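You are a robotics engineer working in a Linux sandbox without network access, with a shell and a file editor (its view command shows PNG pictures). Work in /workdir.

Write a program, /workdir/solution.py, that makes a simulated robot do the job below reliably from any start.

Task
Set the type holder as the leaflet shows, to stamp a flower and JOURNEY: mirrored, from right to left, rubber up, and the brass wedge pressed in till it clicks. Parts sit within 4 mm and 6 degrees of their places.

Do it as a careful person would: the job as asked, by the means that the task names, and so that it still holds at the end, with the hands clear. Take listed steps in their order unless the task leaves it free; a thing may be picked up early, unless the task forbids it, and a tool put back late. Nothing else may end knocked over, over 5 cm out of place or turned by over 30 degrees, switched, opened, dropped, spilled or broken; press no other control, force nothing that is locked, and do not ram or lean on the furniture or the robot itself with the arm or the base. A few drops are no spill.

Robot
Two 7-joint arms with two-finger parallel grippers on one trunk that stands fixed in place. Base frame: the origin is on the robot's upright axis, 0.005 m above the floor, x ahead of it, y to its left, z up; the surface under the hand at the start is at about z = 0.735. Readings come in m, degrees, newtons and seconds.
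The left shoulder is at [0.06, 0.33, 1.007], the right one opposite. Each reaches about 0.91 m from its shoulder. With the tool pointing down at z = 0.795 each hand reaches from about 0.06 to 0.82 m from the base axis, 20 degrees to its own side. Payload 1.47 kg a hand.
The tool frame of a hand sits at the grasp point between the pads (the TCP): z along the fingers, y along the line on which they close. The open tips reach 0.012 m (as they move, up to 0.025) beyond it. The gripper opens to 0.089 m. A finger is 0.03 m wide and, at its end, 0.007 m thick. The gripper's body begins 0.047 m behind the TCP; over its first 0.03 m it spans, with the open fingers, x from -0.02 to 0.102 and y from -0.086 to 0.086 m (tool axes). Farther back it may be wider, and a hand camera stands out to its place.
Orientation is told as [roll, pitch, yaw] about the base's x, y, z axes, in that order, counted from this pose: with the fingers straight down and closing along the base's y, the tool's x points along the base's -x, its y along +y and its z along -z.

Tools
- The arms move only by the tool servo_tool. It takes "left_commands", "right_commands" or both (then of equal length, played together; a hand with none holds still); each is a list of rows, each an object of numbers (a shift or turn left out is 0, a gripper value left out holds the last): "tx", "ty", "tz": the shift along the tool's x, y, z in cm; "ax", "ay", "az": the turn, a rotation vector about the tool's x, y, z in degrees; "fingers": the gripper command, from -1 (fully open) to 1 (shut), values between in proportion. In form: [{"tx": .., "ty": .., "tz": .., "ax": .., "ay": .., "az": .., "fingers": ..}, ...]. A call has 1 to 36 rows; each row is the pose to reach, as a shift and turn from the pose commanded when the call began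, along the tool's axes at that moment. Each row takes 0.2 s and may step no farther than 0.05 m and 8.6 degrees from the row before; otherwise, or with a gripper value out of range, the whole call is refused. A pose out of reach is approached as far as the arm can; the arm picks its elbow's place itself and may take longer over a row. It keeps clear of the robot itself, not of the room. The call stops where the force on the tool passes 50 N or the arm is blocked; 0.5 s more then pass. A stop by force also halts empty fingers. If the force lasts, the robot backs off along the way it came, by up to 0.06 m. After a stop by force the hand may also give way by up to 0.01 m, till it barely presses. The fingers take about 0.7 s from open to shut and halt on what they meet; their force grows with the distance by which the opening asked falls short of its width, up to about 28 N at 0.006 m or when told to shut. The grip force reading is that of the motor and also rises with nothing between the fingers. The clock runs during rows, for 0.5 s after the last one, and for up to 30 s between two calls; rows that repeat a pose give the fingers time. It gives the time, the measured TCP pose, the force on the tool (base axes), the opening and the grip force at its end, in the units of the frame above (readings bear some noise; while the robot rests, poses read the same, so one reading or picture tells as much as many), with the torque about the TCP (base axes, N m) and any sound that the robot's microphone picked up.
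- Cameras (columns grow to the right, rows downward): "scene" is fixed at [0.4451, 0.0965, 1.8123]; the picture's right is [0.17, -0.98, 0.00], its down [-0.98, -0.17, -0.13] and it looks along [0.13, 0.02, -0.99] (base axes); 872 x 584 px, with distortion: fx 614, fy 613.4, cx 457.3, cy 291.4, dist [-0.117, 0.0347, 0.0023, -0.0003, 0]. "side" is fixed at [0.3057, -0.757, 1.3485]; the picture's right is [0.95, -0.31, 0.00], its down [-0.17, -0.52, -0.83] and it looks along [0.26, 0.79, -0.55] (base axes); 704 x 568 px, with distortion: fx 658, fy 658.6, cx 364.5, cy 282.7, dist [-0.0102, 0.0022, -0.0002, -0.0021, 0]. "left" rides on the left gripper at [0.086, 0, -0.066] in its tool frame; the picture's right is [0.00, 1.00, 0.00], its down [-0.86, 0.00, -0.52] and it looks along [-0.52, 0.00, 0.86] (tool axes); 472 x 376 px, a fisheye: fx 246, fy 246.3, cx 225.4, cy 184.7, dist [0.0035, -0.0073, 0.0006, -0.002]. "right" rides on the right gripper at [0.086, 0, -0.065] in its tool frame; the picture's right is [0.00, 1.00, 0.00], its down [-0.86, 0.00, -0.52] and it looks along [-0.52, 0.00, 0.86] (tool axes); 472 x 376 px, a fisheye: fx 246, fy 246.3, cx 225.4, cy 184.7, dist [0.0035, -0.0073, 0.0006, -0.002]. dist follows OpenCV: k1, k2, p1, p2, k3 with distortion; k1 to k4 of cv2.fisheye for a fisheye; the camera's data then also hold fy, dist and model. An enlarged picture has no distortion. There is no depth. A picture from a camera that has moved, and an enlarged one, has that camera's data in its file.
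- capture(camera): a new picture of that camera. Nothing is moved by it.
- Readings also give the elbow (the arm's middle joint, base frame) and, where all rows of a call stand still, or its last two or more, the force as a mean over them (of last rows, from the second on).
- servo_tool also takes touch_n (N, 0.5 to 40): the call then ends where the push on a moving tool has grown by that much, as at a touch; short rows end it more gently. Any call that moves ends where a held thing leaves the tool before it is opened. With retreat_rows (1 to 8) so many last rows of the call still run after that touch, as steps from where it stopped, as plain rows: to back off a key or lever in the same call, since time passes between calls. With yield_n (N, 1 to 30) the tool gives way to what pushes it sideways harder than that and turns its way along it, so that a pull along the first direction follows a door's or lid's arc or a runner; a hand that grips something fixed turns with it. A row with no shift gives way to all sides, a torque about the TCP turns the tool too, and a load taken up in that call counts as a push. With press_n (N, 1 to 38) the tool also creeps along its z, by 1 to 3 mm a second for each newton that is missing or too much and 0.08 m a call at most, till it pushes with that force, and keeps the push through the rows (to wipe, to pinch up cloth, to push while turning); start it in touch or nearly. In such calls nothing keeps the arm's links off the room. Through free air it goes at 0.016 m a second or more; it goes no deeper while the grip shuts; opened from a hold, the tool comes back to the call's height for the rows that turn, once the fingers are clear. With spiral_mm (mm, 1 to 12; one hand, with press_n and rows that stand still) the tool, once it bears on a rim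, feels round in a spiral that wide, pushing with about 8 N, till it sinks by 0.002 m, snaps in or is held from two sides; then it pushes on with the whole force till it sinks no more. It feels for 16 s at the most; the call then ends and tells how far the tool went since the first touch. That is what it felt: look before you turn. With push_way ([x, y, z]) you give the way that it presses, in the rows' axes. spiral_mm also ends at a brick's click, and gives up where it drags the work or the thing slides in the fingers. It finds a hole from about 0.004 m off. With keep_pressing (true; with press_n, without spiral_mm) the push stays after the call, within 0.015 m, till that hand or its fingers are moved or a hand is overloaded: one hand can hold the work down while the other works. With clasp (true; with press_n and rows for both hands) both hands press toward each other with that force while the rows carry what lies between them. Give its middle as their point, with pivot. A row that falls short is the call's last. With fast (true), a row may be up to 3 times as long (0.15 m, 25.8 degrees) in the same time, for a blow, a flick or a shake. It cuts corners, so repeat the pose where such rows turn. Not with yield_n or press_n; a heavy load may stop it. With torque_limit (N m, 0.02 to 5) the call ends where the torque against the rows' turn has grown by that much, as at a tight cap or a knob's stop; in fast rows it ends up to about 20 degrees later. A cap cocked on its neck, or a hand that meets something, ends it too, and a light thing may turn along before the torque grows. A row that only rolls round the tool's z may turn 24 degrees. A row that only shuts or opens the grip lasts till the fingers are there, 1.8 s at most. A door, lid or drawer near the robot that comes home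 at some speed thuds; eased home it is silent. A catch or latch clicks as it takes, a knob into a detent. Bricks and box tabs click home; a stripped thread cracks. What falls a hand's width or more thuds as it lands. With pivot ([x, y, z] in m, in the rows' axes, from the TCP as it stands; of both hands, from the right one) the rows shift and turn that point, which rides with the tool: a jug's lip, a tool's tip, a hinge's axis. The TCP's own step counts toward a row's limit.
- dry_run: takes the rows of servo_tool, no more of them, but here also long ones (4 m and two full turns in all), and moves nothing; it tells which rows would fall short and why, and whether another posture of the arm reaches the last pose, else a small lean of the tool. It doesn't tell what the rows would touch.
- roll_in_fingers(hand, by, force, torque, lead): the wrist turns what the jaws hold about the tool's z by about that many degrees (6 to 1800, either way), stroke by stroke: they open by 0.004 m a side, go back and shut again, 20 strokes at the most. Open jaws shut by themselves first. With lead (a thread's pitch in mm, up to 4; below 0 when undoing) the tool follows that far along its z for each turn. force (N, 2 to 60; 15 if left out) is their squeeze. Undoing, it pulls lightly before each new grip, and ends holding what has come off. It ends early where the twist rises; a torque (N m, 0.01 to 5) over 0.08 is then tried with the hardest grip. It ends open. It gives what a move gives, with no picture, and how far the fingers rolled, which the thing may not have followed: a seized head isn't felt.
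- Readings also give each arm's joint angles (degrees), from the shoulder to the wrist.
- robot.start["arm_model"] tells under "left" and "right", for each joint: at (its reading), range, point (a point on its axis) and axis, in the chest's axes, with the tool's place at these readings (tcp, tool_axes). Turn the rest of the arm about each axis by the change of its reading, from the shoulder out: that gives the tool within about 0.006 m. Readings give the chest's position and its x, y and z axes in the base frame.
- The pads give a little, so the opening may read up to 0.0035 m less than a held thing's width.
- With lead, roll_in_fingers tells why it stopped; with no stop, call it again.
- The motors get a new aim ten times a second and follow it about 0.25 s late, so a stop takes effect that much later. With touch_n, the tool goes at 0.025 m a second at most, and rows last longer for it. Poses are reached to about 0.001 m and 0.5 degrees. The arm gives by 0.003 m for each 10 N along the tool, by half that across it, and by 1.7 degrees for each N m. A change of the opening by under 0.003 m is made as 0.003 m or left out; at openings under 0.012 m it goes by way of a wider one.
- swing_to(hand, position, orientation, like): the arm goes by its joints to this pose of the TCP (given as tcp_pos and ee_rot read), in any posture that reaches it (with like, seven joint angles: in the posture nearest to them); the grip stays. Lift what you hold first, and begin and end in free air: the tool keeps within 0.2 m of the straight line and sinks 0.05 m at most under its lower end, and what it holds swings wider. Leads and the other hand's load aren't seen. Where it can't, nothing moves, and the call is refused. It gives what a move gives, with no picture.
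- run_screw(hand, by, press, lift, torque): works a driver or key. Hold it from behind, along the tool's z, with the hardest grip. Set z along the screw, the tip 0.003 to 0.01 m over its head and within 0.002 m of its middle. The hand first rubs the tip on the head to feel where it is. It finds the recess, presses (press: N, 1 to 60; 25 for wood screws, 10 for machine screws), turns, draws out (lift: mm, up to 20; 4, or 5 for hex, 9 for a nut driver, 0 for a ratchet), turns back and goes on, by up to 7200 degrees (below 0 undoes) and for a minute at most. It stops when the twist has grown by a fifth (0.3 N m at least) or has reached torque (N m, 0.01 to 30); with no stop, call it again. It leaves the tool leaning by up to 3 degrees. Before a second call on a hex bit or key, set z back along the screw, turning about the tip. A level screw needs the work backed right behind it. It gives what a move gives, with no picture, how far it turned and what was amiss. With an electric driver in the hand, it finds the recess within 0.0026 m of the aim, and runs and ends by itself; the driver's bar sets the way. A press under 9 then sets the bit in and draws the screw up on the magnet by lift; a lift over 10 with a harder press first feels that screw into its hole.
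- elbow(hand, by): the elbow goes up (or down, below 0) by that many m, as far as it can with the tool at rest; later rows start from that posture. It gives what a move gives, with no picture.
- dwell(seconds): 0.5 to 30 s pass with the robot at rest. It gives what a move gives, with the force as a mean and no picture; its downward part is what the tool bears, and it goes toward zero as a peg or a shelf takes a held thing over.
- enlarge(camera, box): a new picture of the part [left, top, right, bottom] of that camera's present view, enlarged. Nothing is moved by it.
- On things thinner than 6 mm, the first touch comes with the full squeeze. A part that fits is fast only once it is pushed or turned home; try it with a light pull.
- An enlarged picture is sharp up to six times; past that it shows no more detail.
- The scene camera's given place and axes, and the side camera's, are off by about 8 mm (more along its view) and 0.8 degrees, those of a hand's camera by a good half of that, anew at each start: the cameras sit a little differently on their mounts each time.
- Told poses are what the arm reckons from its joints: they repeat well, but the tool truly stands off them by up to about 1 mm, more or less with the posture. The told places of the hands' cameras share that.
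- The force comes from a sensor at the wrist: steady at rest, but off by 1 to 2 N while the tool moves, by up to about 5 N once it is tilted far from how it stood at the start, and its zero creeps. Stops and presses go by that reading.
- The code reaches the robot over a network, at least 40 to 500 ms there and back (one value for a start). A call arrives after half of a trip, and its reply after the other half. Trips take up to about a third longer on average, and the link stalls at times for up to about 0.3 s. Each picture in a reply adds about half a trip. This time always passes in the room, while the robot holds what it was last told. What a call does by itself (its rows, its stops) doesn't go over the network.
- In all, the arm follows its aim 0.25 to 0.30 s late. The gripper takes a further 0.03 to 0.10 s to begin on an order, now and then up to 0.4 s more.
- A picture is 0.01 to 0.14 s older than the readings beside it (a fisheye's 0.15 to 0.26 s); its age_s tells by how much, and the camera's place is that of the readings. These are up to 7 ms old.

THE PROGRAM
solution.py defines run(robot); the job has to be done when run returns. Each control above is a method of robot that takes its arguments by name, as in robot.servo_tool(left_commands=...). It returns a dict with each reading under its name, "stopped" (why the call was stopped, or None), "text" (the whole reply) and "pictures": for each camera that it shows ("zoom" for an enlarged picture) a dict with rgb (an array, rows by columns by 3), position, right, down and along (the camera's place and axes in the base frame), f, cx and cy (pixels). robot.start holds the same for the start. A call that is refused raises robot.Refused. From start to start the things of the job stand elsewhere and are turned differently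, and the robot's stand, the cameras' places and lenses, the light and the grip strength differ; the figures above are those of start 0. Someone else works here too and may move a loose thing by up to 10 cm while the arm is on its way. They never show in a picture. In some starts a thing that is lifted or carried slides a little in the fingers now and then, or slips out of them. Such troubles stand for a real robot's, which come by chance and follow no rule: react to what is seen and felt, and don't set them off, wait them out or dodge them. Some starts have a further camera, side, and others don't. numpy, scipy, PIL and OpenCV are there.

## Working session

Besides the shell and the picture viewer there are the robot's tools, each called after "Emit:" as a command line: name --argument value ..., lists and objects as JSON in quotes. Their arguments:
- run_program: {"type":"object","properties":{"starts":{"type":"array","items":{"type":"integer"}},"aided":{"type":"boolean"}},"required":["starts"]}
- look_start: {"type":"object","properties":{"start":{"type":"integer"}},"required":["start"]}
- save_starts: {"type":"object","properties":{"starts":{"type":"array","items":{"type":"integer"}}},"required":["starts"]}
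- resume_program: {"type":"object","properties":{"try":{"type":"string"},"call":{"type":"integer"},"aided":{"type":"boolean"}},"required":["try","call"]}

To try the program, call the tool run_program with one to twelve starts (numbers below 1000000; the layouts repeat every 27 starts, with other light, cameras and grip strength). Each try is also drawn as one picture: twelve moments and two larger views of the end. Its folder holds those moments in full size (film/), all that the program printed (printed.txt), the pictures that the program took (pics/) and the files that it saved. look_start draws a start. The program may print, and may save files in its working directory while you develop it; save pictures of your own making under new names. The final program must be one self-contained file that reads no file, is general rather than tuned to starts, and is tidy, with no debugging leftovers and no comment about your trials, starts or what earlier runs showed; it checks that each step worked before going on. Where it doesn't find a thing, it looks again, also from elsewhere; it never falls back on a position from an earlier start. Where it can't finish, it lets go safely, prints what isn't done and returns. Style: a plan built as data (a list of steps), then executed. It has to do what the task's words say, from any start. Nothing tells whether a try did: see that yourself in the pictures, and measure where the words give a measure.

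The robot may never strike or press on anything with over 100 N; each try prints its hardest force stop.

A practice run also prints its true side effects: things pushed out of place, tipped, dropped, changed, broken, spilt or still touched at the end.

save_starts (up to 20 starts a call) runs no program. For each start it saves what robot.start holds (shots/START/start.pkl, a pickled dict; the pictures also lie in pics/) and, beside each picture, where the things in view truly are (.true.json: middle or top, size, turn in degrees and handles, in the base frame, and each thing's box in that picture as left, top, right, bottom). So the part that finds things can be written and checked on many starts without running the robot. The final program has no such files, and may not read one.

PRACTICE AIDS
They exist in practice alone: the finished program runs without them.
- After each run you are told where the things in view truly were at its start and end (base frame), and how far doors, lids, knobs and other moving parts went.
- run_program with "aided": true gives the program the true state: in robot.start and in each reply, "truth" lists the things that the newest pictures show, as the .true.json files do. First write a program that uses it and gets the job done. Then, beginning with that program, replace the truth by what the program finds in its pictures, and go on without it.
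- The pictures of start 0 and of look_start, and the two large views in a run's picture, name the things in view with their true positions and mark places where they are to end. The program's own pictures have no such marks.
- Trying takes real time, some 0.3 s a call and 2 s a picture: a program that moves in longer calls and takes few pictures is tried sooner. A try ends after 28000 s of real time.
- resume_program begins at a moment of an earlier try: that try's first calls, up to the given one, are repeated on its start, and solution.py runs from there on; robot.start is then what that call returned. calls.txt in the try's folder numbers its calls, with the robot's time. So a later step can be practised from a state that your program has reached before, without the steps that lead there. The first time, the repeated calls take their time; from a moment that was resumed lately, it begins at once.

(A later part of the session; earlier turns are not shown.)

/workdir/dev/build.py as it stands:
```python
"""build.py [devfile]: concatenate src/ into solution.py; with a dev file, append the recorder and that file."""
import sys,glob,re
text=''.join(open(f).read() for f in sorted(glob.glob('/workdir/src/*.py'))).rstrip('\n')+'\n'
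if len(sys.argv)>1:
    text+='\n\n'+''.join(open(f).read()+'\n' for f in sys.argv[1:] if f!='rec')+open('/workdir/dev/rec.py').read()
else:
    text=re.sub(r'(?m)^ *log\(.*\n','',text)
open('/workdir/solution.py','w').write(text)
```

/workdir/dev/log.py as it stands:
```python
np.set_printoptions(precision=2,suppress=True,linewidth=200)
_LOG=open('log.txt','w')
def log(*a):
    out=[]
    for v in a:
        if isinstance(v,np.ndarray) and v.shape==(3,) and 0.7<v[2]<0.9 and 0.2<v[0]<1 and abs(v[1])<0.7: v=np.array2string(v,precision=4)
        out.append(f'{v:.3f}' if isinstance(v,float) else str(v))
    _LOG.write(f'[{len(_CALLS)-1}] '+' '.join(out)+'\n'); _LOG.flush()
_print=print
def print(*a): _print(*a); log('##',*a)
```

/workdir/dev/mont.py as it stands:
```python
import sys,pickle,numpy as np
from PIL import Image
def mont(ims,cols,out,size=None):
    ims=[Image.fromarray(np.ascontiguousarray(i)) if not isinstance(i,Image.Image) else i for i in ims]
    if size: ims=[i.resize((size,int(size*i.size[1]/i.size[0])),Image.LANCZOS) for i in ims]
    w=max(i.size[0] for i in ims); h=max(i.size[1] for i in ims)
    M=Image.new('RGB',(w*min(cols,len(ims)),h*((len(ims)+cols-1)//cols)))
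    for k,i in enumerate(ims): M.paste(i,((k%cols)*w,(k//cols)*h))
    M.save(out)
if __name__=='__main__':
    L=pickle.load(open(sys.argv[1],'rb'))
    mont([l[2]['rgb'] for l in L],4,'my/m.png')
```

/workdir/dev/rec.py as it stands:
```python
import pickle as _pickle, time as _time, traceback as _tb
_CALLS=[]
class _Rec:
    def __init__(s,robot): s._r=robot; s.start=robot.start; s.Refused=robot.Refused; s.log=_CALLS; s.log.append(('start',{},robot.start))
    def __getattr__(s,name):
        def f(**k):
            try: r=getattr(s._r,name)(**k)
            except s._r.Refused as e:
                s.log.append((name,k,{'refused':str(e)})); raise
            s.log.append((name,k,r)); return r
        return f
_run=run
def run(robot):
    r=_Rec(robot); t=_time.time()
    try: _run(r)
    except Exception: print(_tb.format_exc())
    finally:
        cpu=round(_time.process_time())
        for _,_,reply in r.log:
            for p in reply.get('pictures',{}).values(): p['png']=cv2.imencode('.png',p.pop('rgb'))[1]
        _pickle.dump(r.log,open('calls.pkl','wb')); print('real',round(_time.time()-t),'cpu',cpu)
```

Emit:
run_program --starts '[40,41,42,43,44,45,46,54,55,56,57,58]'

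```text
start 40: the program ran to its end; ended at 651 s after 358 calls; force stops 0; side effects: none; picture: runs/019_start40/film.png
truly, at the start (base frame, m): flower type block middle [0.531, -0.126, 0.75], turned -94.0 degrees; letter j type block middle [0.405, -0.233, 0.75], turned -15.0 degrees; letter o type block middle [0.706, -0.086, 0.75], turned -179.0 degrees; letter u type block middle [0.635, -0.398, 0.75], turned 114.0 degrees; letter r type block middle [0.651, 0.302, 0.75], turned -126.0 degrees; letter n type block middle [0.652, -0.003, 0.75], turned 27.0 degrees; letter e type block middle [0.676, -0.248, 0.75], turned 157.0 degrees; letter y type block middle [0.582, 0.162, 0.75], turned 56.0 degrees; brass wedge middle [0.584, 0.066, 0.743], turned -65.0 degrees; type holder middle [0.596, -0.086, 0.747], turned -84.0 degrees
truly, at the end (base frame, m): flower type block middle [0.604, -0.161, 0.761], turned 6.0 degrees; letter j type block middle [0.602, -0.141, 0.761], turned -84.0 degrees; letter o type block middle [0.6, -0.122, 0.761], turned 95.0 degrees; letter u type block middle [0.598, -0.101, 0.761], turned -85.0 degrees; letter r type block middle [0.596, -0.082, 0.761], turned -85.0 degrees; letter n type block middle [0.594, -0.062, 0.761], turned -85.0 degrees; letter e type block middle [0.593, -0.043, 0.761], turned -85.0 degrees; letter y type block middle [0.591, -0.025, 0.761], turned -84.0 degrees; brass wedge middle [0.589, -0.008, 0.759], turned -84.0 degrees
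set the U block: the U is not where it was seen
Done.

start 41: the program ran to its end; ended at 925 s after 543 calls; force stops 0; side effects: none; picture: runs/019_start41/film.png
truly, at the start (base frame, m): flower type block middle [0.537, 0.043, 0.75], turned 166.0 degrees; letter j type block middle [0.622, -0.373, 0.75], turned 95.0 degrees; letter o type block middle [0.799, 0.125, 0.75], turned -83.0 degrees; letter u type block middle [0.642, -0.29, 0.75], turned -73.0 degrees; letter r type block middle [0.733, -0.114, 0.75], turned -150.0 degrees; letter n type block middle [0.722, -0.172, 0.75], turned 159.0 degrees; letter e type block middle [0.593, 0.003, 0.75], turned -32.0 degrees; letter y type block middle [0.507, 0.14, 0.75], turned 173.0 degrees; brass wedge middle [0.658, 0.085, 0.744], turned -55.0 degrees; type holder middle [0.618, -0.151, 0.748], turned -91.0 degrees
truly, at the end (base frame, m): flower type block middle [0.618, -0.224, 0.762], turned 179.0 degrees; letter j type block middle [0.618, -0.205, 0.762], turned -91.0 degrees; letter o type block middle [0.619, -0.186, 0.762], turned -91.0 degrees; letter u type block middle [0.619, -0.165, 0.762], turned -91.0 degrees; letter r type block middle [0.619, -0.145, 0.762], turned -91.0 degrees; letter n type block middle [0.62, -0.126, 0.762], turned -91.0 degrees; letter e type block middle [0.62, -0.107, 0.762], turned -91.0 degrees; letter y type block middle [0.62, -0.09, 0.762], turned -91.0 degrees; brass wedge middle [0.621, -0.073, 0.759], turned 89.0 degrees
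set the E block: the part slipped out of the right hand
set the E block: the part slipped out of the right hand
set the E block: the part slipped out of the right hand
recover: the part slipped out of the right hand
set the E block: the part slipped out of the left hand
recover: the part slipped out of the left hand
Done.

start 42: the program ran to its end; ended at 616 s after 408 calls; force stops 0; side effects: none; picture: runs/019_start42/film.png
truly, at the start (base frame, m): flower type block middle [0.574, -0.009, 0.749], turned 140.0 degrees; letter j type block middle [0.77, -0.207, 0.749], turned -62.0 degrees; letter o type block middle [0.762, -0.149, 0.749], turned 149.0 degrees; letter u type block middle [0.688, -0.491, 0.749], turned -23.0 degrees; letter r type block middle [0.58, 0.134, 0.749], turned 120.0 degrees; letter n type block middle [0.687, -0.251, 0.749], turned -104.0 degrees; letter e type block middle [0.581, -0.174, 0.749], turned 4.0 degrees; letter y type block middle [0.69, 0.134, 0.749], turned 19.0 degrees; brass wedge middle [0.728, -0.055, 0.742], turned -139.0 degrees; type holder middle [0.645, -0.078, 0.746], turned -84.0 degrees
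truly, at the end (base frame, m): flower type block middle [0.654, -0.153, 0.76], turned -174.0 degrees; letter j type block middle [0.652, -0.133, 0.76], turned -84.0 degrees; letter o type block middle [0.65, -0.114, 0.76], turned 96.0 degrees; letter u type block middle [0.647, -0.093, 0.76], turned -84.0 degrees; letter r type block middle [0.645, -0.073, 0.76], turned -84.0 degrees; letter n type block middle [0.643, -0.053, 0.76], turned -84.0 degrees; letter e type block middle [0.641, -0.034, 0.76], turned -84.0 degrees; letter y type block middle [0.639, -0.017, 0.76], turned -84.0 degrees; brass wedge middle [0.637, 0.0, 0.758], turned 97.0 degrees
set the J block: the J is not where it was seen
Done.

start 43: the program ran to its end; ended at 675 s after 395 calls; force stops 0; side effects: none; picture: runs/019_start43/film.png
truly, at the start (base frame, m): flower type block middle [0.493, -0.079, 0.756], turned -32.0 degrees; letter j type block middle [0.767, -0.443, 0.756], turned 124.0 degrees; letter o type block middle [0.519, 0.234, 0.756], turned -42.0 degrees; letter u type block middle [0.501, -0.29, 0.756], turned -138.0 degrees; letter r type block middle [0.474, 0.01, 0.756], turned -31.0 degrees; letter n type block middle [0.707, -0.021, 0.756], turned -125.0 degrees; letter e type block middle [0.729, -0.27, 0.756], turned -93.0 degrees; letter y type block middle [0.379, 0.024, 0.756], turned 41.0 degrees; brass wedge middle [0.625, 0.044, 0.75], turned 3.0 degrees; type holder middle [0.621, -0.113, 0.754], turned -84.0 degrees
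truly, at the end (base frame, m): flower type block middle [0.629, -0.184, 0.768], turned 5.0 degrees; letter j type block middle [0.627, -0.165, 0.768], turned -84.0 degrees; letter o type block middle [0.625, -0.147, 0.768], turned -84.0 degrees; letter u type block middle [0.623, -0.127, 0.768], turned -84.0 degrees; letter r type block middle [0.621, -0.108, 0.768], turned -84.0 degrees; letter n type block middle [0.62, -0.089, 0.768], turned -84.0 degrees; letter e type block middle [0.618, -0.071, 0.768], turned -84.0 degrees; letter y type block middle [0.616, -0.055, 0.768], turned -85.0 degrees; brass wedge middle [0.614, -0.038, 0.765], turned 95.0 degrees
Done.

start 44: the program ran to its end; ended at 523 s after 339 calls; force stops 0; side effects: none; picture: runs/019_start44/film.png
truly, at the start (base frame, m): flower type block middle [0.678, -0.056, 0.758], turned -80.0 degrees; letter j type block middle [0.345, -0.109, 0.758], turned 109.0 degrees; letter o type block middle [0.534, 0.229, 0.758], turned -77.0 degrees; letter u type block middle [0.581, -0.432, 0.758], turned 19.0 degrees; letter r type block middle [0.616, 0.084, 0.758], turned 160.0 degrees; letter n type block middle [0.616, -0.033, 0.758], turned 77.0 degrees; letter e type block middle [0.658, -0.116, 0.758], turned 92.0 degrees; letter y type block middle [0.647, 0.264, 0.758], turned 97.0 degrees; brass wedge middle [0.648, 0.034, 0.752], turned -110.0 degrees; type holder middle [0.557, -0.029, 0.756], turned -90.0 degrees
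truly, at the end (base frame, m): flower type block middle [0.557, -0.1, 0.77], turned 0.0 degrees; letter j type block middle [0.557, -0.082, 0.77], turned -90.0 degrees; letter o type block middle [0.557, -0.064, 0.77], turned -90.0 degrees; letter u type block middle [0.557, -0.043, 0.77], turned -90.0 degrees; letter r type block middle [0.557, -0.025, 0.77], turned -90.0 degrees; letter n type block middle [0.557, -0.006, 0.77], turned 90.0 degrees; letter e type block middle [0.557, 0.013, 0.77], turned -90.0 degrees; letter y type block middle [0.557, 0.03, 0.77], turned -90.0 degrees; brass wedge middle [0.557, 0.046, 0.767], turned 90.0 degrees
Done.

start 45: the program ran to its end; ended at 740 s after 456 calls; force stops 0; side effects: none; picture: runs/019_start45/film.png
truly, at the start (base frame, m): flower type block middle [0.601, 0.259, 0.754], turned -17.0 degrees; letter j type block middle [0.507, -0.278, 0.754], turned 31.0 degrees; letter o type block middle [0.618, 0.13, 0.754], turned -179.0 degrees; letter u type block middle [0.592, -0.261, 0.754], turned 100.0 degrees; letter r type block middle [0.462, -0.034, 0.754], turned 22.0 degrees; letter n type block middle [0.497, -0.154, 0.754], turned -32.0 degrees; letter e type block middle [0.504, 0.06, 0.754], turned -9.0 degrees; letter y type block middle [0.714, 0.196, 0.754], turned 100.0 degrees; brass wedge middle [0.681, 0.082, 0.748], turned -32.0 degrees; type holder middle [0.59, -0.096, 0.751], turned -85.0 degrees
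truly, at the end (base frame, m): flower type block middle [0.597, -0.168, 0.765], turned 5.0 degrees; letter j type block middle [0.595, -0.149, 0.765], turned -85.0 degrees; letter o type block middle [0.594, -0.131, 0.765], turned 94.0 degrees; letter u type block middle [0.592, -0.11, 0.765], turned -85.0 degrees; letter r type block middle [0.591, -0.091, 0.765], turned -85.0 degrees; letter n type block middle [0.589, -0.072, 0.765], turned -85.0 degrees; letter e type block middle [0.587, -0.054, 0.765], turned -85.0 degrees; letter y type block middle [0.586, -0.038, 0.765], turned -85.0 degrees; brass wedge middle [0.584, -0.021, 0.763], turned 95.0 degrees
set the flower block: the fingers shut without the flower between them
set the J block: the part slipped out of the right hand
Done.

start 46: the program ran to its end; ended at 757 s after 480 calls; force stops 0; side effects: none; picture: runs/019_start46/film.png
truly, at the start (base frame, m): flower type block middle [0.436, 0.045, 0.756], turned 6.0 degrees; letter j type block middle [0.652, -0.078, 0.756], turned 95.0 degrees; letter o type block middle [0.445, -0.085, 0.756], turned 121.0 degrees; letter u type block middle [0.543, -0.237, 0.756], turned 58.0 degrees; letter r type block middle [0.665, -0.15, 0.756], turned 112.0 degrees; letter n type block middle [0.399, -0.184, 0.756], turned 5.0 degrees; letter e type block middle [0.67, -0.239, 0.756], turned -102.0 degrees; letter y type block middle [0.515, 0.143, 0.756], turned 8.0 degrees; brass wedge middle [0.506, -0.022, 0.75], turned -128.0 degrees; type holder middle [0.563, -0.099, 0.754], turned -96.0 degrees
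truly, at the end (base frame, m): flower type block middle [0.556, -0.169, 0.768], turned 84.0 degrees; letter j type block middle [0.558, -0.151, 0.768], turned -96.0 degrees; letter o type block middle [0.56, -0.132, 0.768], turned 83.0 degrees; letter u type block middle [0.563, -0.112, 0.768], turned -97.0 degrees; letter r type block middle [0.565, -0.093, 0.768], turned -97.0 degrees; letter n type block middle [0.567, -0.074, 0.768], turned 84.0 degrees; letter e type block middle [0.569, -0.056, 0.768], turned -96.0 degrees; letter y type block middle [0.571, -0.039, 0.768], turned -96.0 degrees; brass wedge middle [0.572, -0.023, 0.765], turned -96.0 degrees
Done.

start 54: the program ran to its end; ended at 617 s after 408 calls; force stops 0; side effects: none; picture: runs/019_start54/film.png
truly, at the start (base frame, m): flower type block middle [0.541, 0.212, 0.749], turned 144.0 degrees; letter j type block middle [0.714, -0.284, 0.749], turned 168.0 degrees; letter o type block middle [0.806, 0.359, 0.749], turned 40.0 degrees; letter u type block middle [0.614, -0.363, 0.749], turned -81.0 degrees; letter r type block middle [0.603, 0.26, 0.749], turned -172.0 degrees; letter n type block middle [0.44, 0.003, 0.749], turned 143.0 degrees; letter e type block middle [0.595, 0.189, 0.749], turned -11.0 degrees; letter y type block middle [0.672, 0.257, 0.749], turned -154.0 degrees; brass wedge middle [0.677, 0.004, 0.743], turned -26.0 degrees; type holder middle [0.595, 0.024, 0.746], turned -89.0 degrees
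truly, at the end (base frame, m): flower type block middle [0.596, -0.047, 0.76], turned 91.0 degrees; letter j type block middle [0.596, -0.029, 0.76], turned -89.0 degrees; letter o type block middle [0.595, -0.011, 0.76], turned -89.0 degrees; letter u type block middle [0.595, 0.01, 0.76], turned -90.0 degrees; letter r type block middle [0.595, 0.028, 0.76], turned -90.0 degrees; letter n type block middle [0.595, 0.047, 0.76], turned 90.0 degrees; letter e type block middle [0.595, 0.065, 0.76], turned -90.0 degrees; letter y type block middle [0.595, 0.081, 0.76], turned -90.0 degrees; brass wedge middle [0.595, 0.099, 0.758], turned -90.0 degrees
set the U block: the U is not where it was seen
Done.

start 55: the program ran to its end; ended at 500 s after 335 calls; force stops 0; side effects: none; picture: runs/019_start55/film.png
truly, at the start (base frame, m): flower type block middle [0.472, 0.02, 0.755], turned -125.0 degrees; letter j type block middle [0.597, -0.345, 0.755], turned -49.0 degrees; letter o type block middle [0.584, -0.266, 0.755], turned -107.0 degrees; letter u type block middle [0.571, -0.544, 0.755], turned -94.0 degrees; letter r type block middle [0.472, 0.093, 0.755], turned 4.0 degrees; letter n type block middle [0.467, -0.197, 0.755], turned 1.0 degrees; letter e type block middle [0.444, -0.109, 0.755], turned -37.0 degrees; letter y type block middle [0.378, -0.1, 0.755], turned -10.0 degrees; brass wedge middle [0.674, 0.076, 0.749], turned 177.0 degrees; type holder middle [0.537, -0.132, 0.753], turned -91.0 degrees
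truly, at the end (base frame, m): flower type block middle [0.537, -0.204, 0.767], turned -91.0 degrees; letter j type block middle [0.538, -0.185, 0.767], turned -91.0 degrees; letter o type block middle [0.538, -0.167, 0.767], turned -91.0 degrees; letter u type block middle [0.538, -0.146, 0.767], turned -91.0 degrees; letter r type block middle [0.538, -0.127, 0.767], turned -91.0 degrees; letter n type block middle [0.538, -0.107, 0.767], turned 89.0 degrees; letter e type block middle [0.538, -0.089, 0.767], turned -91.0 degrees; letter y type block middle [0.539, -0.073, 0.767], turned -91.0 degrees; brass wedge middle [0.539, -0.057, 0.764], turned -91.0 degrees
Done.

start 56: the program ran to its end; ended at 598 s after 350 calls; force stops 0; side effects: none; picture: runs/019_start56/film.png
truly, at the start (base frame, m): flower type block middle [0.462, 0.027, 0.759], turned -39.0 degrees; letter j type block middle [0.478, -0.113, 0.759], turned -23.0 degrees; letter o type block middle [0.582, 0.125, 0.759], turned -38.0 degrees; letter u type block middle [0.571, -0.144, 0.759], turned -7.0 degrees; letter r type block middle [0.628, -0.156, 0.759], turned 103.0 degrees; letter n type block middle [0.431, -0.207, 0.759], turned -178.0 degrees; letter e type block middle [0.673, 0.059, 0.759], turned -166.0 degrees; letter y type block middle [0.665, 0.119, 0.759], turned -14.0 degrees; brass wedge middle [0.618, 0.178, 0.753], turned 45.0 degrees; type holder middle [0.623, -0.018, 0.756], turned -87.0 degrees
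truly, at the end (base frame, m): flower type block middle [0.627, -0.091, 0.77], turned 3.0 degrees; letter j type block middle [0.626, -0.072, 0.77], turned -87.0 degrees; letter o type block middle [0.626, -0.053, 0.77], turned -87.0 degrees; letter u type block middle [0.625, -0.033, 0.77], turned -87.0 degrees; letter r type block middle [0.624, -0.014, 0.77], turned -87.0 degrees; letter n type block middle [0.623, 0.006, 0.77], turned -87.0 degrees; letter e type block middle [0.622, 0.025, 0.77], turned -87.0 degrees; letter y type block middle [0.621, 0.041, 0.77], turned -87.0 degrees; brass wedge middle [0.62, 0.059, 0.768], turned 93.0 degrees
Done.

start 57: the program ran to its end; ended at 544 s after 374 calls; force stops 0; side effects: none; picture: runs/019_start57/film.png
truly, at the start (base frame, m): flower type block middle [0.8, 0.079, 0.762], turned 129.0 degrees; letter j type block middle [0.627, -0.35, 0.762], turned 165.0 degrees; letter o type block middle [0.676, -0.148, 0.762], turned -135.0 degrees; letter u type block middle [0.635, -0.296, 0.762], turned -42.0 degrees; letter r type block middle [0.473, 0.015, 0.762], turned -42.0 degrees; letter n type block middle [0.479, -0.214, 0.762], turned -53.0 degrees; letter e type block middle [0.453, -0.141, 0.762], turned 127.0 degrees; letter y type block middle [0.704, 0.209, 0.762], turned 117.0 degrees; brass wedge middle [0.721, 0.076, 0.756], turned -67.0 degrees; type holder middle [0.571, -0.11, 0.76], turned -92.0 degrees
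truly, at the end (base frame, m): flower type block middle [0.568, -0.187, 0.774], turned 178.0 degrees; letter j type block middle [0.569, -0.167, 0.774], turned -92.0 degrees; letter o type block middle [0.57, -0.148, 0.774], turned -92.0 degrees; letter u type block middle [0.57, -0.126, 0.774], turned -92.0 degrees; letter r type block middle [0.572, -0.106, 0.774], turned -92.0 degrees; letter n type block middle [0.572, -0.085, 0.774], turned -92.0 degrees; letter e type block middle [0.573, -0.066, 0.774], turned -92.0 degrees; letter y type block middle [0.574, -0.049, 0.774], turned -92.0 degrees; brass wedge middle [0.574, -0.031, 0.772], turned 88.0 degrees
measure the holder: swing_to was refused: it found no way there; nothing moved
Done.

start 58: the program ran to its end; ended at 651 s after 383 calls; force stops 0; side effects: none; picture: runs/019_start58/film.png
truly, at the start (base frame, m): flower type block middle [0.636, -0.04, 0.757], turned -82.0 degrees; letter j type block middle [0.53, -0.218, 0.757], turned -116.0 degrees; letter o type block middle [0.597, 0.201, 0.757], turned 94.0 degrees; letter u type block middle [0.531, -0.308, 0.757], turned -142.0 degrees; letter r type block middle [0.541, 0.233, 0.757], turned -23.0 degrees; letter n type block middle [0.481, -0.098, 0.757], turned -39.0 degrees; letter e type block middle [0.674, -0.258, 0.757], turned 155.0 degrees; letter y type block middle [0.544, 0.103, 0.757], turned -72.0 degrees; brass wedge middle [0.688, 0.031, 0.75], turned 133.0 degrees; type holder middle [0.58, -0.145, 0.754], turned -86.0 degrees; leaflet middle [0.849, -0.056, 0.87], turned -84.0 degrees
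truly, at the end (base frame, m): flower type block middle [0.585, -0.218, 0.768], turned 4.0 degrees; letter j type block middle [0.583, -0.199, 0.768], turned -87.0 degrees; letter o type block middle [0.583, -0.181, 0.768], turned 94.0 degrees; letter u type block middle [0.581, -0.16, 0.768], turned -86.0 degrees; letter r type block middle [0.58, -0.141, 0.768], turned -86.0 degrees; letter n type block middle [0.579, -0.121, 0.768], turned -87.0 degrees; letter e type block middle [0.577, -0.103, 0.768], turned -87.0 degrees; letter y type block middle [0.577, -0.086, 0.768], turned -86.0 degrees; brass wedge middle [0.575, -0.07, 0.766], turned -86.0 degrees
Done.
```

```bash
cd /workdir && cp solution.py dev/solution_019.py; head -30 runs/019_start57/calls.txt | cut -c1-260; echo; grep -n -i "refus" runs/019_start57/calls.txt | cut -c1-300; echo; grep -n -i "left the tool\|thud\|stopp" runs/019_start41/calls.txt | cut -c1-250 | head -40; ls runs/019_start41/pics | wc -l
```

```text
1 3.5 s swing_to
2 7.3 s swing_to
3 7.3 s capture
4 10.7 s servo_tool
5 11.8 s dwell
6 11.8 s enlarge
7 15.8 s servo_tool
8 16.9 s dwell
9 17.0 s enlarge
10 19.4 s servo_tool
11 20.5 s dwell
12 20.6 s enlarge
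13 22.2 s servo_tool
14 23.3 s dwell
15 23.3 s enlarge
16 25.4 s servo_tool
17 26.4 s dwell
18 26.5 s enlarge
19 28.9 s servo_tool
20 30.0 s dwell
21 30.1 s enlarge
22 32.6 s servo_tool
23 33.7 s dwell
24 33.8 s enlarge
25 35.4 s servo_tool
26 36.4 s dwell
27 36.5 s enlarge
28 39.9 s swing_to
29 44.1 s servo_tool
30 45.2 s dwell


272
```

View /workdir/runs/019_start41/film.png

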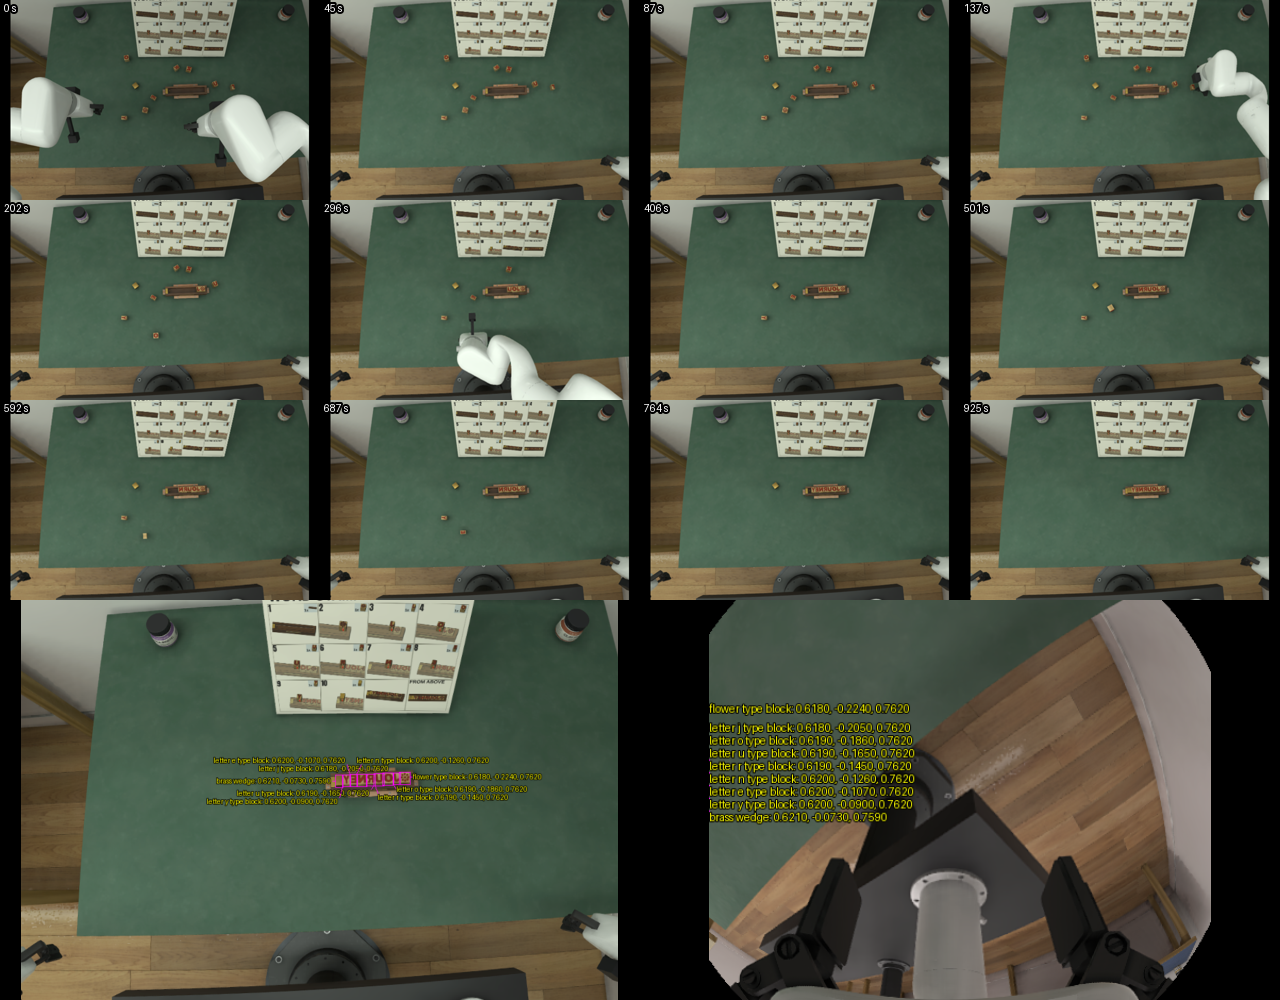

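```bash
cd /workdir && python3 dev/build.py dev/log.py && cat dev/lib.py
```

```text
import sys,glob,pickle,json,time
sys.path.insert(0,'/workdir/dev')
from mont import mont
exec(compile(''.join(open(f).read() for f in sorted(glob.glob('/workdir/src/*.py'))),'all_src','exec'))
np.set_printoptions(precision=4,suppress=True,linewidth=160)
def truth(n):
    T=json.load(open(glob.glob(f'/workdir/shots/{n%27}/pics/*scene*.true.json')[0]))['things']
    for f in glob.glob(f'/workdir/shots/{n%27}/pics/*.true.json'):
        T+=[t for t in json.load(open(f))['things'] if t['name'] not in [u['name'] for u in T]]
    def key(n): return 'flower' if 'flower' in n else 'wedge' if 'wedge' in n else n[7].upper() if n.startswith('letter') else 'holder' if 'holder' in n else n
    return {key(t['name']):t for t in T}
def draw(view,shape,groups,k=1,im=None,colour=(0,255,255)):
    im=cv2.resize(view.picture['rgb'],None,fx=k,fy=k) if im is None else im
    for e in groups:
        if len(e.points):
            for u in view.project(carry(shape,e.points+e.outward*e.radius))[0]: cv2.circle(im,tuple(int(a) for a in (u+0.5)*k),1,colour,-1)
    return im
def load(f):
    L=pickle.load(open(f,'rb'))
    for _,_,r in L:
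        for p in (r.get('pictures',{}) if isinstance(r,dict) else {}).values():
            if 'png' in p: p['rgb']=cv2.imdecode(p.pop('png'),1)
    return L
def recorded(pattern):
    out={}
    for f in sorted(glob.glob(f'/workdir/runs/{pattern}/calls.pkl')):
        out[int(f.split('start')[-1].split('/')[0])]=load(f)
    return dict(sorted(out.items()))
def calib_data():
    D={}
    for n,L in {**recorded('009_*'),**recorded('010_*')}.items():
        d=dict(scene=None,zooms=[],right=[],left=[],start=L[0][2])
        for name,k,r in L:
            if name=='capture': d['scene']=r['pictures']['scene']
            if name=='enlarge': (d['zooms'] if k['camera']=='scene' else d[k['camera']]).append(r['pictures']['zoom'])
        D[n]=d
    return dict(sorted(D.items()))
def log(*a): print(*a)
class StopReplay(BaseException): pass
def replay(folder, upto):
    """Run the try's own solution on its recorded replies up to that call; returns (namespace, job, log)."""
    folder=glob.glob(f'/workdir/runs/{folder}')[0]
    L=load(folder+'/calls.pkl')
    whole=open(folder+'/solution.py').read()
    text=whole.split('np.set_printoptions(precision=2')[0]
    if 'SEED=' in whole: text+=whole[whole.index('SEED='):whole.index('_ov=Job.overview')]
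    ns={'log':lambda *a:None,'print':lambda *a:None,'__name__':'builtins'}
    exec(compile(text,'old','exec'),ns)
    class R:
        class Refused(Exception): pass
        start=L[0][2]; i=0
        def __getattr__(s,name):
            def f(**k):
                s.i+=1
                if s.i>upto: raise StopReplay
                assert L[s.i][0]==name,(s.i,L[s.i][0],name)
                if 'refused' in L[s.i][2]: raise s.Refused(L[s.i][2]['refused'])
                return L[s.i][2]
            return f
    jobs=[]; init=ns['Job'].__init__
    def keep(s,r): init(s,r); jobs.append(s)
    ns['Job'].__init__=keep
    try: ns['run'](R())
    except StopReplay: pass
    return ns,jobs[0],L
def state_of(job):
    b=job.bench
    return dict(bench={k:getattr(b,k) for k in ('table','scale','holder','leaflet','free_spots','poses','seated')},scene_fix=job.scene_fix,
                arms={a.hand:dict(fix=a.camera.fix,tone=a.camera.tone,calibrated=a.calibrated,bias=a.bias) for a in job.arms})
def view_at(L,i,st):
    name,k,r=L[i]
    if k['camera']=='scene':
        j=max(j for j in range(i+1) if L[j][0]=='capture' and L[j][1]['camera']=='scene')
        tone=mat_tone(L[j][2]['pictures']['scene'],level_grid([0.55,0,st['bench']['table']],0.2,0.35,0.004))
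        return View(list(r['pictures'].values())[0],st['scene_fix'],tone)
    a=st['arms'][k['camera']]
    v=View(list(r['pictures'].values())[0],a['fix'],a['tone']); v.told=shift(*a['bias'])@v.told
    return v
def tool_at(L,i,hand):
    r=[l[2] for l in L[:i+1] if hand+'_tcp_pos' in l[2]][-1]
    p=shift(*r[hand+'_tcp_pos']); p[:3,:3]=Rotation.from_euler('xyz',r[hand+'_ee_rot'],degrees=True).as_matrix(); return p@DOWN
def case_of(c):
    b=Bench(**c['bench']); views=[]
    for pic,fix,tone,told in c['views']:
        v=View({**pic,'rgb':cv2.imdecode(pic['rgb'],1)},fix,tone); v.told=told; views.append(v)
    class Rb: start=c['start']
    link=Link(Rb); return b,views,[Arm(link,'right'),Arm(link,'left')],PARTS[c['part']]
```

Emit:
run_program --starts '[41,57]' --aided true

```text
start 41: the program ran to its end; ended at 712 s after 427 calls; force stops 0; side effects: none; picture: runs/020_start41/film.png
truly, at the start (base frame, m): flower type block middle [0.537, 0.043, 0.75], turned 166.0 degrees; letter j type block middle [0.622, -0.373, 0.75], turned 95.0 degrees; letter o type block middle [0.799, 0.125, 0.75], turned -83.0 degrees; letter u type block middle [0.642, -0.29, 0.75], turned -73.0 degrees; letter r type block middle [0.733, -0.114, 0.75], turned -150.0 degrees; letter n type block middle [0.722, -0.172, 0.75], turned 159.0 degrees; letter e type block middle [0.593, 0.003, 0.75], turned -32.0 degrees; letter y type block middle [0.507, 0.14, 0.75], turned 173.0 degrees; brass wedge middle [0.658, 0.085, 0.744], turned -55.0 degrees; type holder middle [0.618, -0.151, 0.748], turned -91.0 degrees
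truly, at the end (base frame, m): flower type block middle [0.618, -0.224, 0.762], turned 179.0 degrees; letter j type block middle [0.618, -0.205, 0.762], turned -91.0 degrees; letter o type block middle [0.619, -0.186, 0.762], turned -91.0 degrees; letter u type block middle [0.619, -0.165, 0.762], turned -91.0 degrees; letter r type block middle [0.619, -0.146, 0.762], turned -91.0 degrees; letter n type block middle [0.62, -0.126, 0.762], turned -91.0 degrees; letter e type block middle [0.62, -0.107, 0.762], turned -91.0 degrees; letter y type block middle [0.621, -0.09, 0.762], turned -91.0 degrees; brass wedge middle [0.621, -0.073, 0.759], turned -91.0 degrees
set the O block: the fingers shut without the O between them
set the wedge on its pin: the part slipped out of the left hand
Done.
real 434 cpu 14

start 57: the program ran to its end; ended at 1001 s after 612 calls; force stops 0; side effects: none; picture: runs/020_start57/film.png
truly, at the start (base frame, m): flower type block middle [0.8, 0.079, 0.762], turned 129.0 degrees; letter j type block middle [0.627, -0.35, 0.762], turned 165.0 degrees; letter o type block middle [0.676, -0.148, 0.762], turned -135.0 degrees; letter u type block middle [0.635, -0.296, 0.762], turned -42.0 degrees; letter r type block middle [0.473, 0.015, 0.762], turned -42.0 degrees; letter n type block middle [0.479, -0.214, 0.762], turned -53.0 degrees; letter e type block middle [0.453, -0.141, 0.762], turned 127.0 degrees; letter y type block middle [0.704, 0.209, 0.762], turned 117.0 degrees; brass wedge middle [0.721, 0.076, 0.756], turned -67.0 degrees; type holder middle [0.571, -0.11, 0.76], turned -92.0 degrees
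truly, at the end (base frame, m): flower type block middle [0.568, -0.186, 0.774], turned 177.0 degrees; letter j type block middle [0.569, -0.166, 0.774], turned -92.0 degrees; letter o type block middle [0.57, -0.147, 0.774], turned -92.0 degrees; letter u type block middle [0.571, -0.125, 0.774], turned -93.0 degrees; letter r type block middle [0.572, -0.105, 0.774], turned -93.0 degrees; letter n type block middle [0.572, -0.085, 0.774], turned -92.0 degrees; letter e type block middle [0.573, -0.065, 0.774], turned -93.0 degrees; letter y type block middle [0.574, -0.048, 0.774], turned -93.0 degrees; brass wedge middle [0.574, -0.03, 0.772], turned 88.0 degrees
set the U block: the U was not found
set the O block: the J does not show in its place
set the J block: the J was not found
Done.
real 655 cpu 92
```

```bash
cd /workdir && grep -n "##" runs/020_start57/log.txt; awk '/move U/{c++} {print} /J was not found/{n=1} n{if(n++>40) exit}' runs/020_start57/log.txt | sed -n '1,170p' | cut -c1-200
```

```text
83:[255] ## set the U block: the U was not found
92:[273] ## set the O block: the J does not show in its place
102:[307] ## set the J block: the J was not found
255:[612] ## Done.
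256:[612] ## real 655 cpu 92
[27] calib right 8 0.876 [ 0.5708 -0.1105  0.7478] -91.879 1.041 [ 1.41  1.95 -1.38]
[52] calib left 8 0.890 [ 0.571  -0.1107  0.7484] -91.937 1.040 [-2.14 -0.42  4.55]
[55] scene 0.889 [4.02 0.97 4.83]
[63] survey flower 1.870 [0.7987 0.0795 0.7623] 40 1
[63] survey E 1.850 [ 0.4529 -0.1407  0.7623] 126 1
[63] survey R 1.840 [0.4724 0.0143 0.7623] -41 1
[63] survey O 1.830 [ 0.6764 -0.1481  0.7623] 42 1
[63] survey Y 1.800 [0.7027 0.2094 0.7623] 116 1
[63] survey J 1.800 [ 0.627  -0.3501  0.7623] 165 1
[63] survey N 1.740 [ 0.4786 -0.2142  0.7623] 127 1
[63] survey U 1.740 [0.7174 0.0758 0.7623] 23 -1
[63] survey wedge 1.360 [ 0.6358 -0.2977  0.7558] -43 0
[64] move flower left shifting 3.500 0.039 [ 0.38   -0.018   0.7478]
[67] relocate flower 1.000 [ 1.16 -0.22  0.43] 0.974
[71] grip flower left 24.800 24.980 [ 1.28 -0.27 -0.18] [ 0.1 -0.1  0.2] [  2.2  62.   21.8  64.   -1.8  34.  -40.4]
[75] put [-0.06  0.62  0.13] [-21.3  25.3  60.7 145.2   9.7   5.2 -65.8]
[82] survey flower 1.720 [ 0.38   -0.0179  0.7623] 0 1
[83] move flower right seating 1.700 0.039 [ 0.5684 -0.1866  0.7599]
[86] relocate flower 1.000 [0.5264 0.2385 0.7041] 0.117
[90] grip flower right 24.800 24.980 [-0.37 -0.23 -0.53] [-0.3 -0.4  0.5] [ -1.8  19.5  45.  132.  -23.1  36.1  60.1]
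[94] in hand 1.000 [-1.72  0.29 -1.01  0.02  0.07  0.1 ]
[94] holder [-0.   -0.23  0.05] 36 42
[96]    14.000 [-3.39  0.19 13.71]  [ 0.61 -0.18  0.3 ]
[97]    3.000 [-3.58  0.06  3.61]  [ 0.41 -0.19  0.2 ]
[98]    3.000 [-0.87 -0.13  3.21]  [ 0.21 -0.29  0.1 ]
[99]    -3.000 [ 0.13 -0.19 -0.49] STOP [ 0.42 -0.69  0.5 ]
[103] seated flower [ 0.16 -0.17 -0.29] 0.564 share 100
[107] inspect flower 1.000 [-0.11 -0.18  0.02]
[107] move J right seating 1.500 0.039 [ 0.569  -0.1664  0.7599]
[110] relocate J 1.000 [ 0.28 -0.07  0.36] 0.260
[114] grip J right 24.800 24.980 [ 1.08  0.35 -0.16] [-0.5 -0.1  0.4] [-15.6  34.1  15.1 101.7 -11.6  45.7  20.8]
[118] in hand 1.000 [-0.53  0.73 -0.5  -0.03  0.95 -0.23]
[118] holder [-0.   -0.19 -0.08] 33 46
[120]    14.000 [-3.09  0.15 14.03]  [ 0.11 -0.4   0.3 ]
[121]    3.000 [-3.2   0.34  2.83]  [ 0.42 -0.59  0.2 ]
[122]    3.000 [ 0.06 -0.27  2.66]  [-0.5  -0.02  0.2 ]
[123]    -3.000 [-0.07  0.62 -0.04] STOP [ 0.61 -0.18  0.4 ]
[127] seated J [ 0.53 -0.24  0.01] 0.538 share 100
[131] inspect flower 1.000 [ 0.52 -0.22 -0.17]
[131] inspect J 1.000 [ 0.72 -0.02 -0.08]
[131] move O right seating 1.400 0.039 [ 0.5696 -0.147   0.7599]
[134] relocate O 1.000 [0.14 0.12 0.39] 2.976
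[138] grip O right 24.800 24.980 [ 0.3  -2.16 -0.24] [-0.4 -0.5  0.4] [  2.3  47.8  20.4  79.5 -18.3  55.8 -18. ]
[142] in hand 0.990 [-0.32  2.23 -1.05  0.04 -0.04  0.01]
[142] holder [-0.   -0.29 -0.03] 29 48
[144]    14.000 [-2.95 -0.06 14.06]  [ 0.12 -0.5   0.2 ]
[145]    3.000 [-3.27  0.33  3.06]  [ 0.31 -0.29  0.2 ]
[146]    3.000 [ 0.05 -0.06  2.66]  [ 0.31 -0.39  0.3 ]
[147]    -3.000 [-0.27  0.33 -0.14] STOP [ 0.22 -0.49  0.6 ]
[151] seated O [-0.26  0.09 -0.27] 0.270 share 100
[167] examine U 4 0.497 [0.7193 0.0787 0.7578] [-0.39  0.92  0.  ]
[167] box U 0.413 -100 [-190.12  143.78    8.37] [0.7208 0.0748 0.7562] [ 0.99 -0.02 -0.11]
[178] seated U [ 9.32 -1.16  0.08] 0.469 share 20
[178] seated U [ 1.56  1.14 -1.36] 0.379 share 20
[178] seated U [ 9.05 -1.16  0.68] 0.345 share 19
[178] box U 0.761 111 [36.79 -0.55 29.36] [ 0.5691 -0.1472  0.7771] [-1.   -0.01  0.09]
[178] move U right rescuing 3.300 0.043 [ 0.3944 -0.018   0.7581]
[183] grip U right 25.500 28.936 [0.   0.26 1.05] [-0.2  0.4  0.5] [-31.7  51.5  63.3 102.  -48.1  65.  -38.8]
[187] put [0.99 0.7  5.81] [-23.9  41.9  69.7 125.7 -46.7  53.  -14.6]
[195] survey U 1.720 [0.7174 0.0758 0.7623] 22 -1
[208] examine U 4 0.506 [0.7195 0.0786 0.7579] [-0.38  0.93  0.  ]
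[208] box U 0.474 -24 [-190.9   143.75   10.09] [0.7208 0.0756 0.7579] [ 1.    0.03 -0.02]
[208] examine U 4 0.576 [0.7202 0.0768 0.7578] [ 0.37 -0.93  0.  ]
[208] examine flower 4 0.448 [0.7203 0.0764 0.7614] [ 0.  0. -1.]
[208] examine J 4 0.721 [0.7217 0.0771 0.7561] [0.92 0.39 0.  ]
[208] examine O 4 0.507 [0.7203 0.0763 0.7606] [ 0.  0. -1.]
[208] examine R 4 0.616 [0.7214 0.074  0.7568] [ 0.38 -0.93  0.  ]
[208] examine N 4 0.557 [0.7212 0.074  0.7585] [ 0.37 -0.93  0.  ]
[208] examine E 4 0.557 [0.7213 0.0743 0.7564] [ 0.38 -0.92  0.  ]
[208] examine Y 4 0.631 [0.7197 0.0784 0.7563] [-0.37  0.93  0.  ]
[208] examine wedge 4 0.896 [0.7206 0.0763 0.7562] [-0.38  0.92  0.  ]
[222] box U 0.722 176 [ -86.97 -190.31   12.92] [ 0.3835 -0.0173  0.7607] [ 0.01 -0.01 -1.  ]
[222] examine U 4 0.520 [ 0.3809 -0.0152  0.761 ] [-0.  0. -1.]
[222] examine flower 4 0.670 [ 0.381  -0.0174  0.7608] [-0.  0. -1.]
[222] examine J 4 0.620 [ 0.381  -0.0125  0.761 ] [-0.  0. -1.]
[222] examine O 4 0.799 [ 0.3811 -0.0168  0.7624] [0. 0. 1.]
[232] box U 0.352 -91 [49.66  0.92 43.03] [ 0.5701 -0.1601  0.7908] [-1.    0.05  0.08]
[245] box U 0.129 -333 [ 475.75 -267.27   56.13] [ 0.2881 -0.5772  0.8039] [-0.69 -0.11 -0.71]
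[255] seated U [-0.05 -1.61  0.21] 0.233 share 6
[255] seated U [ 2.92  1.29 -1.54] 0.404 share 10
[255] seated U [ 2.99 -0.98  0.15] 0.132 share 5
[255] box U 0.497 -2 [24.21  2.24 27.73] [ 0.5723 -0.1347  0.7755] [ 0.11  0.06 -0.99]
[255] ## set the U block: the U was not found
[261] survey U 1.670 [ 0.635  -0.2963  0.7623] -42 1
[262] inspect flower 1.000 [ 0.42 -0.23 -0.64]
[262] inspect J 0.183 [11.59 -0.83 -0.53]
[271] seated J [11.13 -1.01 -0.63] 0.414 share 16
[271] seated J [ 8.59 -0.6   1.06] 1.418 share 27
[271] seated J [11.21 -0.76  0.57] 0.135 share 14
[271] examine J 3 0.086 [ 0.5776 -0.1688  0.7553] [-1.    0.03  0.  ]
[271] box J 0.599 57 [50.9  -0.17 28.76] [ 0.569  -0.1613  0.7765] [ 0.99 -0.13  0.02]
[273] ## set the O block: the J does not show in its place
[284] seated J [11.02 -1.24 -0.54] 0.481 share 16
[284] seated J [ 8.29 -0.56  0.93] 1.185 share 23
[284] seated J [11.   -0.79  0.36] 0.242 share 14
[284] box J 0.644 82 [50.91 -0.08 28.66] [ 0.5691 -0.1613  0.7764] [ 0.99 -0.11  0.02]
[297] box J 0.131 -258 [ 456.13 -256.7    59.31] [ 0.2993 -0.5579  0.8071] [-0.58  0.72 -0.38]
[307] seated J [10.96 -1.09 -0.51] 0.527 share 16
[307] seated J [ 8.11 -0.71  1.06] 1.482 share 23
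[307] seated J [11.2  -0.94  0.53] 0.097 share 14
[307] box J 0.541 23 [76.41 -0.4  31.93] [ 0.5679 -0.1868  0.7797] [-1.    0.02  0.02]
[307] ## set the J block: the J was not found
[313] survey O 1.580 [ 0.3809 -0.0172  0.7623] 89 1
[313] survey J 1.300 [ 0.3807 -0.0376  0.7623] -90 1
[325] examine J 4 0.788 [ 0.3811 -0.0373  0.7626] [0. 0. 1.]
[328] inspect flower 1.000 [ 0.42 -0.23 -0.61]
[328] move J left shifting 2.600 0.039 [0.398  0.084  0.7478]
[331] relocate J 0.880 [ 0.03 -0.85  0.38] 1.116
[335] grip J left 24.800 24.980 [-0.07 -0.28 -1.07] [-0.2  0.2  0.2] [ 19.2  23.7  31.3 121.4 -18.9  39.7 -26.8]
[339] put [ 0.3767 -0.151   0.8141] [ 13.7  10.4  20.8 137.8  -6.   32.3  39.2]
[346] survey J 1.780 [0.3966 0.0834 0.7623] 0 1
[347] inspect flower 1.000 [ 0.42 -0.23 -0.69]
[347] move J right seating 2.200 0.039 [ 0.569  -0.1664  0.7599]
[350] relocate J 1.000 [0.79 0.59 0.39] 0.359
[354] grip J right 24.800 24.980 [ 0.31 -0.18 -0.04] [-0.5 -0.4  0.3] [ 10.1  35.   45.1 112.6 -34.   46.6  74.6]
[358] in hand 1.000 [ 0.48  0.13  0.03  0.04 -0.55  0.2 ]
[358] holder [-0.   -0.15 -0.16] 35 44
[360]    14.000 [-3.77 -0.02 13.74]  [ 0.22 -0.69  0.2 ]
[361]    3.000 [-3.96 -0.33  2.34]  [ 0.11 -0.4   0.4 ]
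[362]    3.000 [-0.65 -0.52  2.64]  [ 0.32 -0.49  0.1 ]
[363]    -3.000 [-0.36 -0.31  0.04] STOP [ 0.42 -0.59  1.  ]
[367] seated J [-0.25 -0.47  0.04] 0.446 share 100
[382] examine O 4 0.994 [ 0.3812 -0.0169  0.7624] [0. 0. 1.]
[385] inspect flower 1.000 [ 0.41 -0.22 -0.6 ]
[385] inspect J 1.000 [-0.44 -0.46 -0.01]
[385] move O right seating 1.500 0.039 [ 0.5696 -0.147   0.7599]
[388] relocate O 1.000 [-0.02  0.27  0.56] 0.044
[392] grip O right 24.800 24.980 [0.06 0.09 0.16] [-0.4 -0.4  0.6] [ 18.1  15.7  26.2 132.1 -11.9  34.3 -36.6]
[396] in hand 0.980 [-0.53  0.49 -0.74  0.02  0.23 -0.01]
[396] holder [-0.   -0.2  -0.06] 37 48
[398]    14.000 [-4.21 -0.54 13.14]  [ 0.31 -0.39  0.  ]
[399]    3.000 [-4.03  0.07  2.84]  [ 0.02 -0.6   0.  ]
[400]    3.000 [-0.02 -0.    2.74]  [ 0.32 -0.59  0.3 ]
[401]    -3.000 [ 0.35  0.01 -0.75] STOP [ 0.42 -0.59  0.5 ]
[405] seated O [-0.14  0.   -0.21] 0.258 share 100
[420] examine U 4 0.971 [ 0.635  -0.2962  0.7623] [0. 0. 1.]
[423] inspect flower 1.000 [ 0.4  -0.18 -0.58]
[423] inspect J 1.000 [-0.43 -0.45  0.12]
[423] inspect O 1.000 [-0.23 -0.08 -0.22]
[423] move U right seating 2.000 0.039 [ 0.5704 -0.1249  0.7599]
[426] relocate U 1.000 [0.21 0.01 0.33] 0.220
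[430] grip U right 24.800 24.980 [-0.57  0.09  0.79] [-0.2 -0.2  0.2] [-12.5  33.9  18.5 103.  -14.8  45.6  55.6]
```

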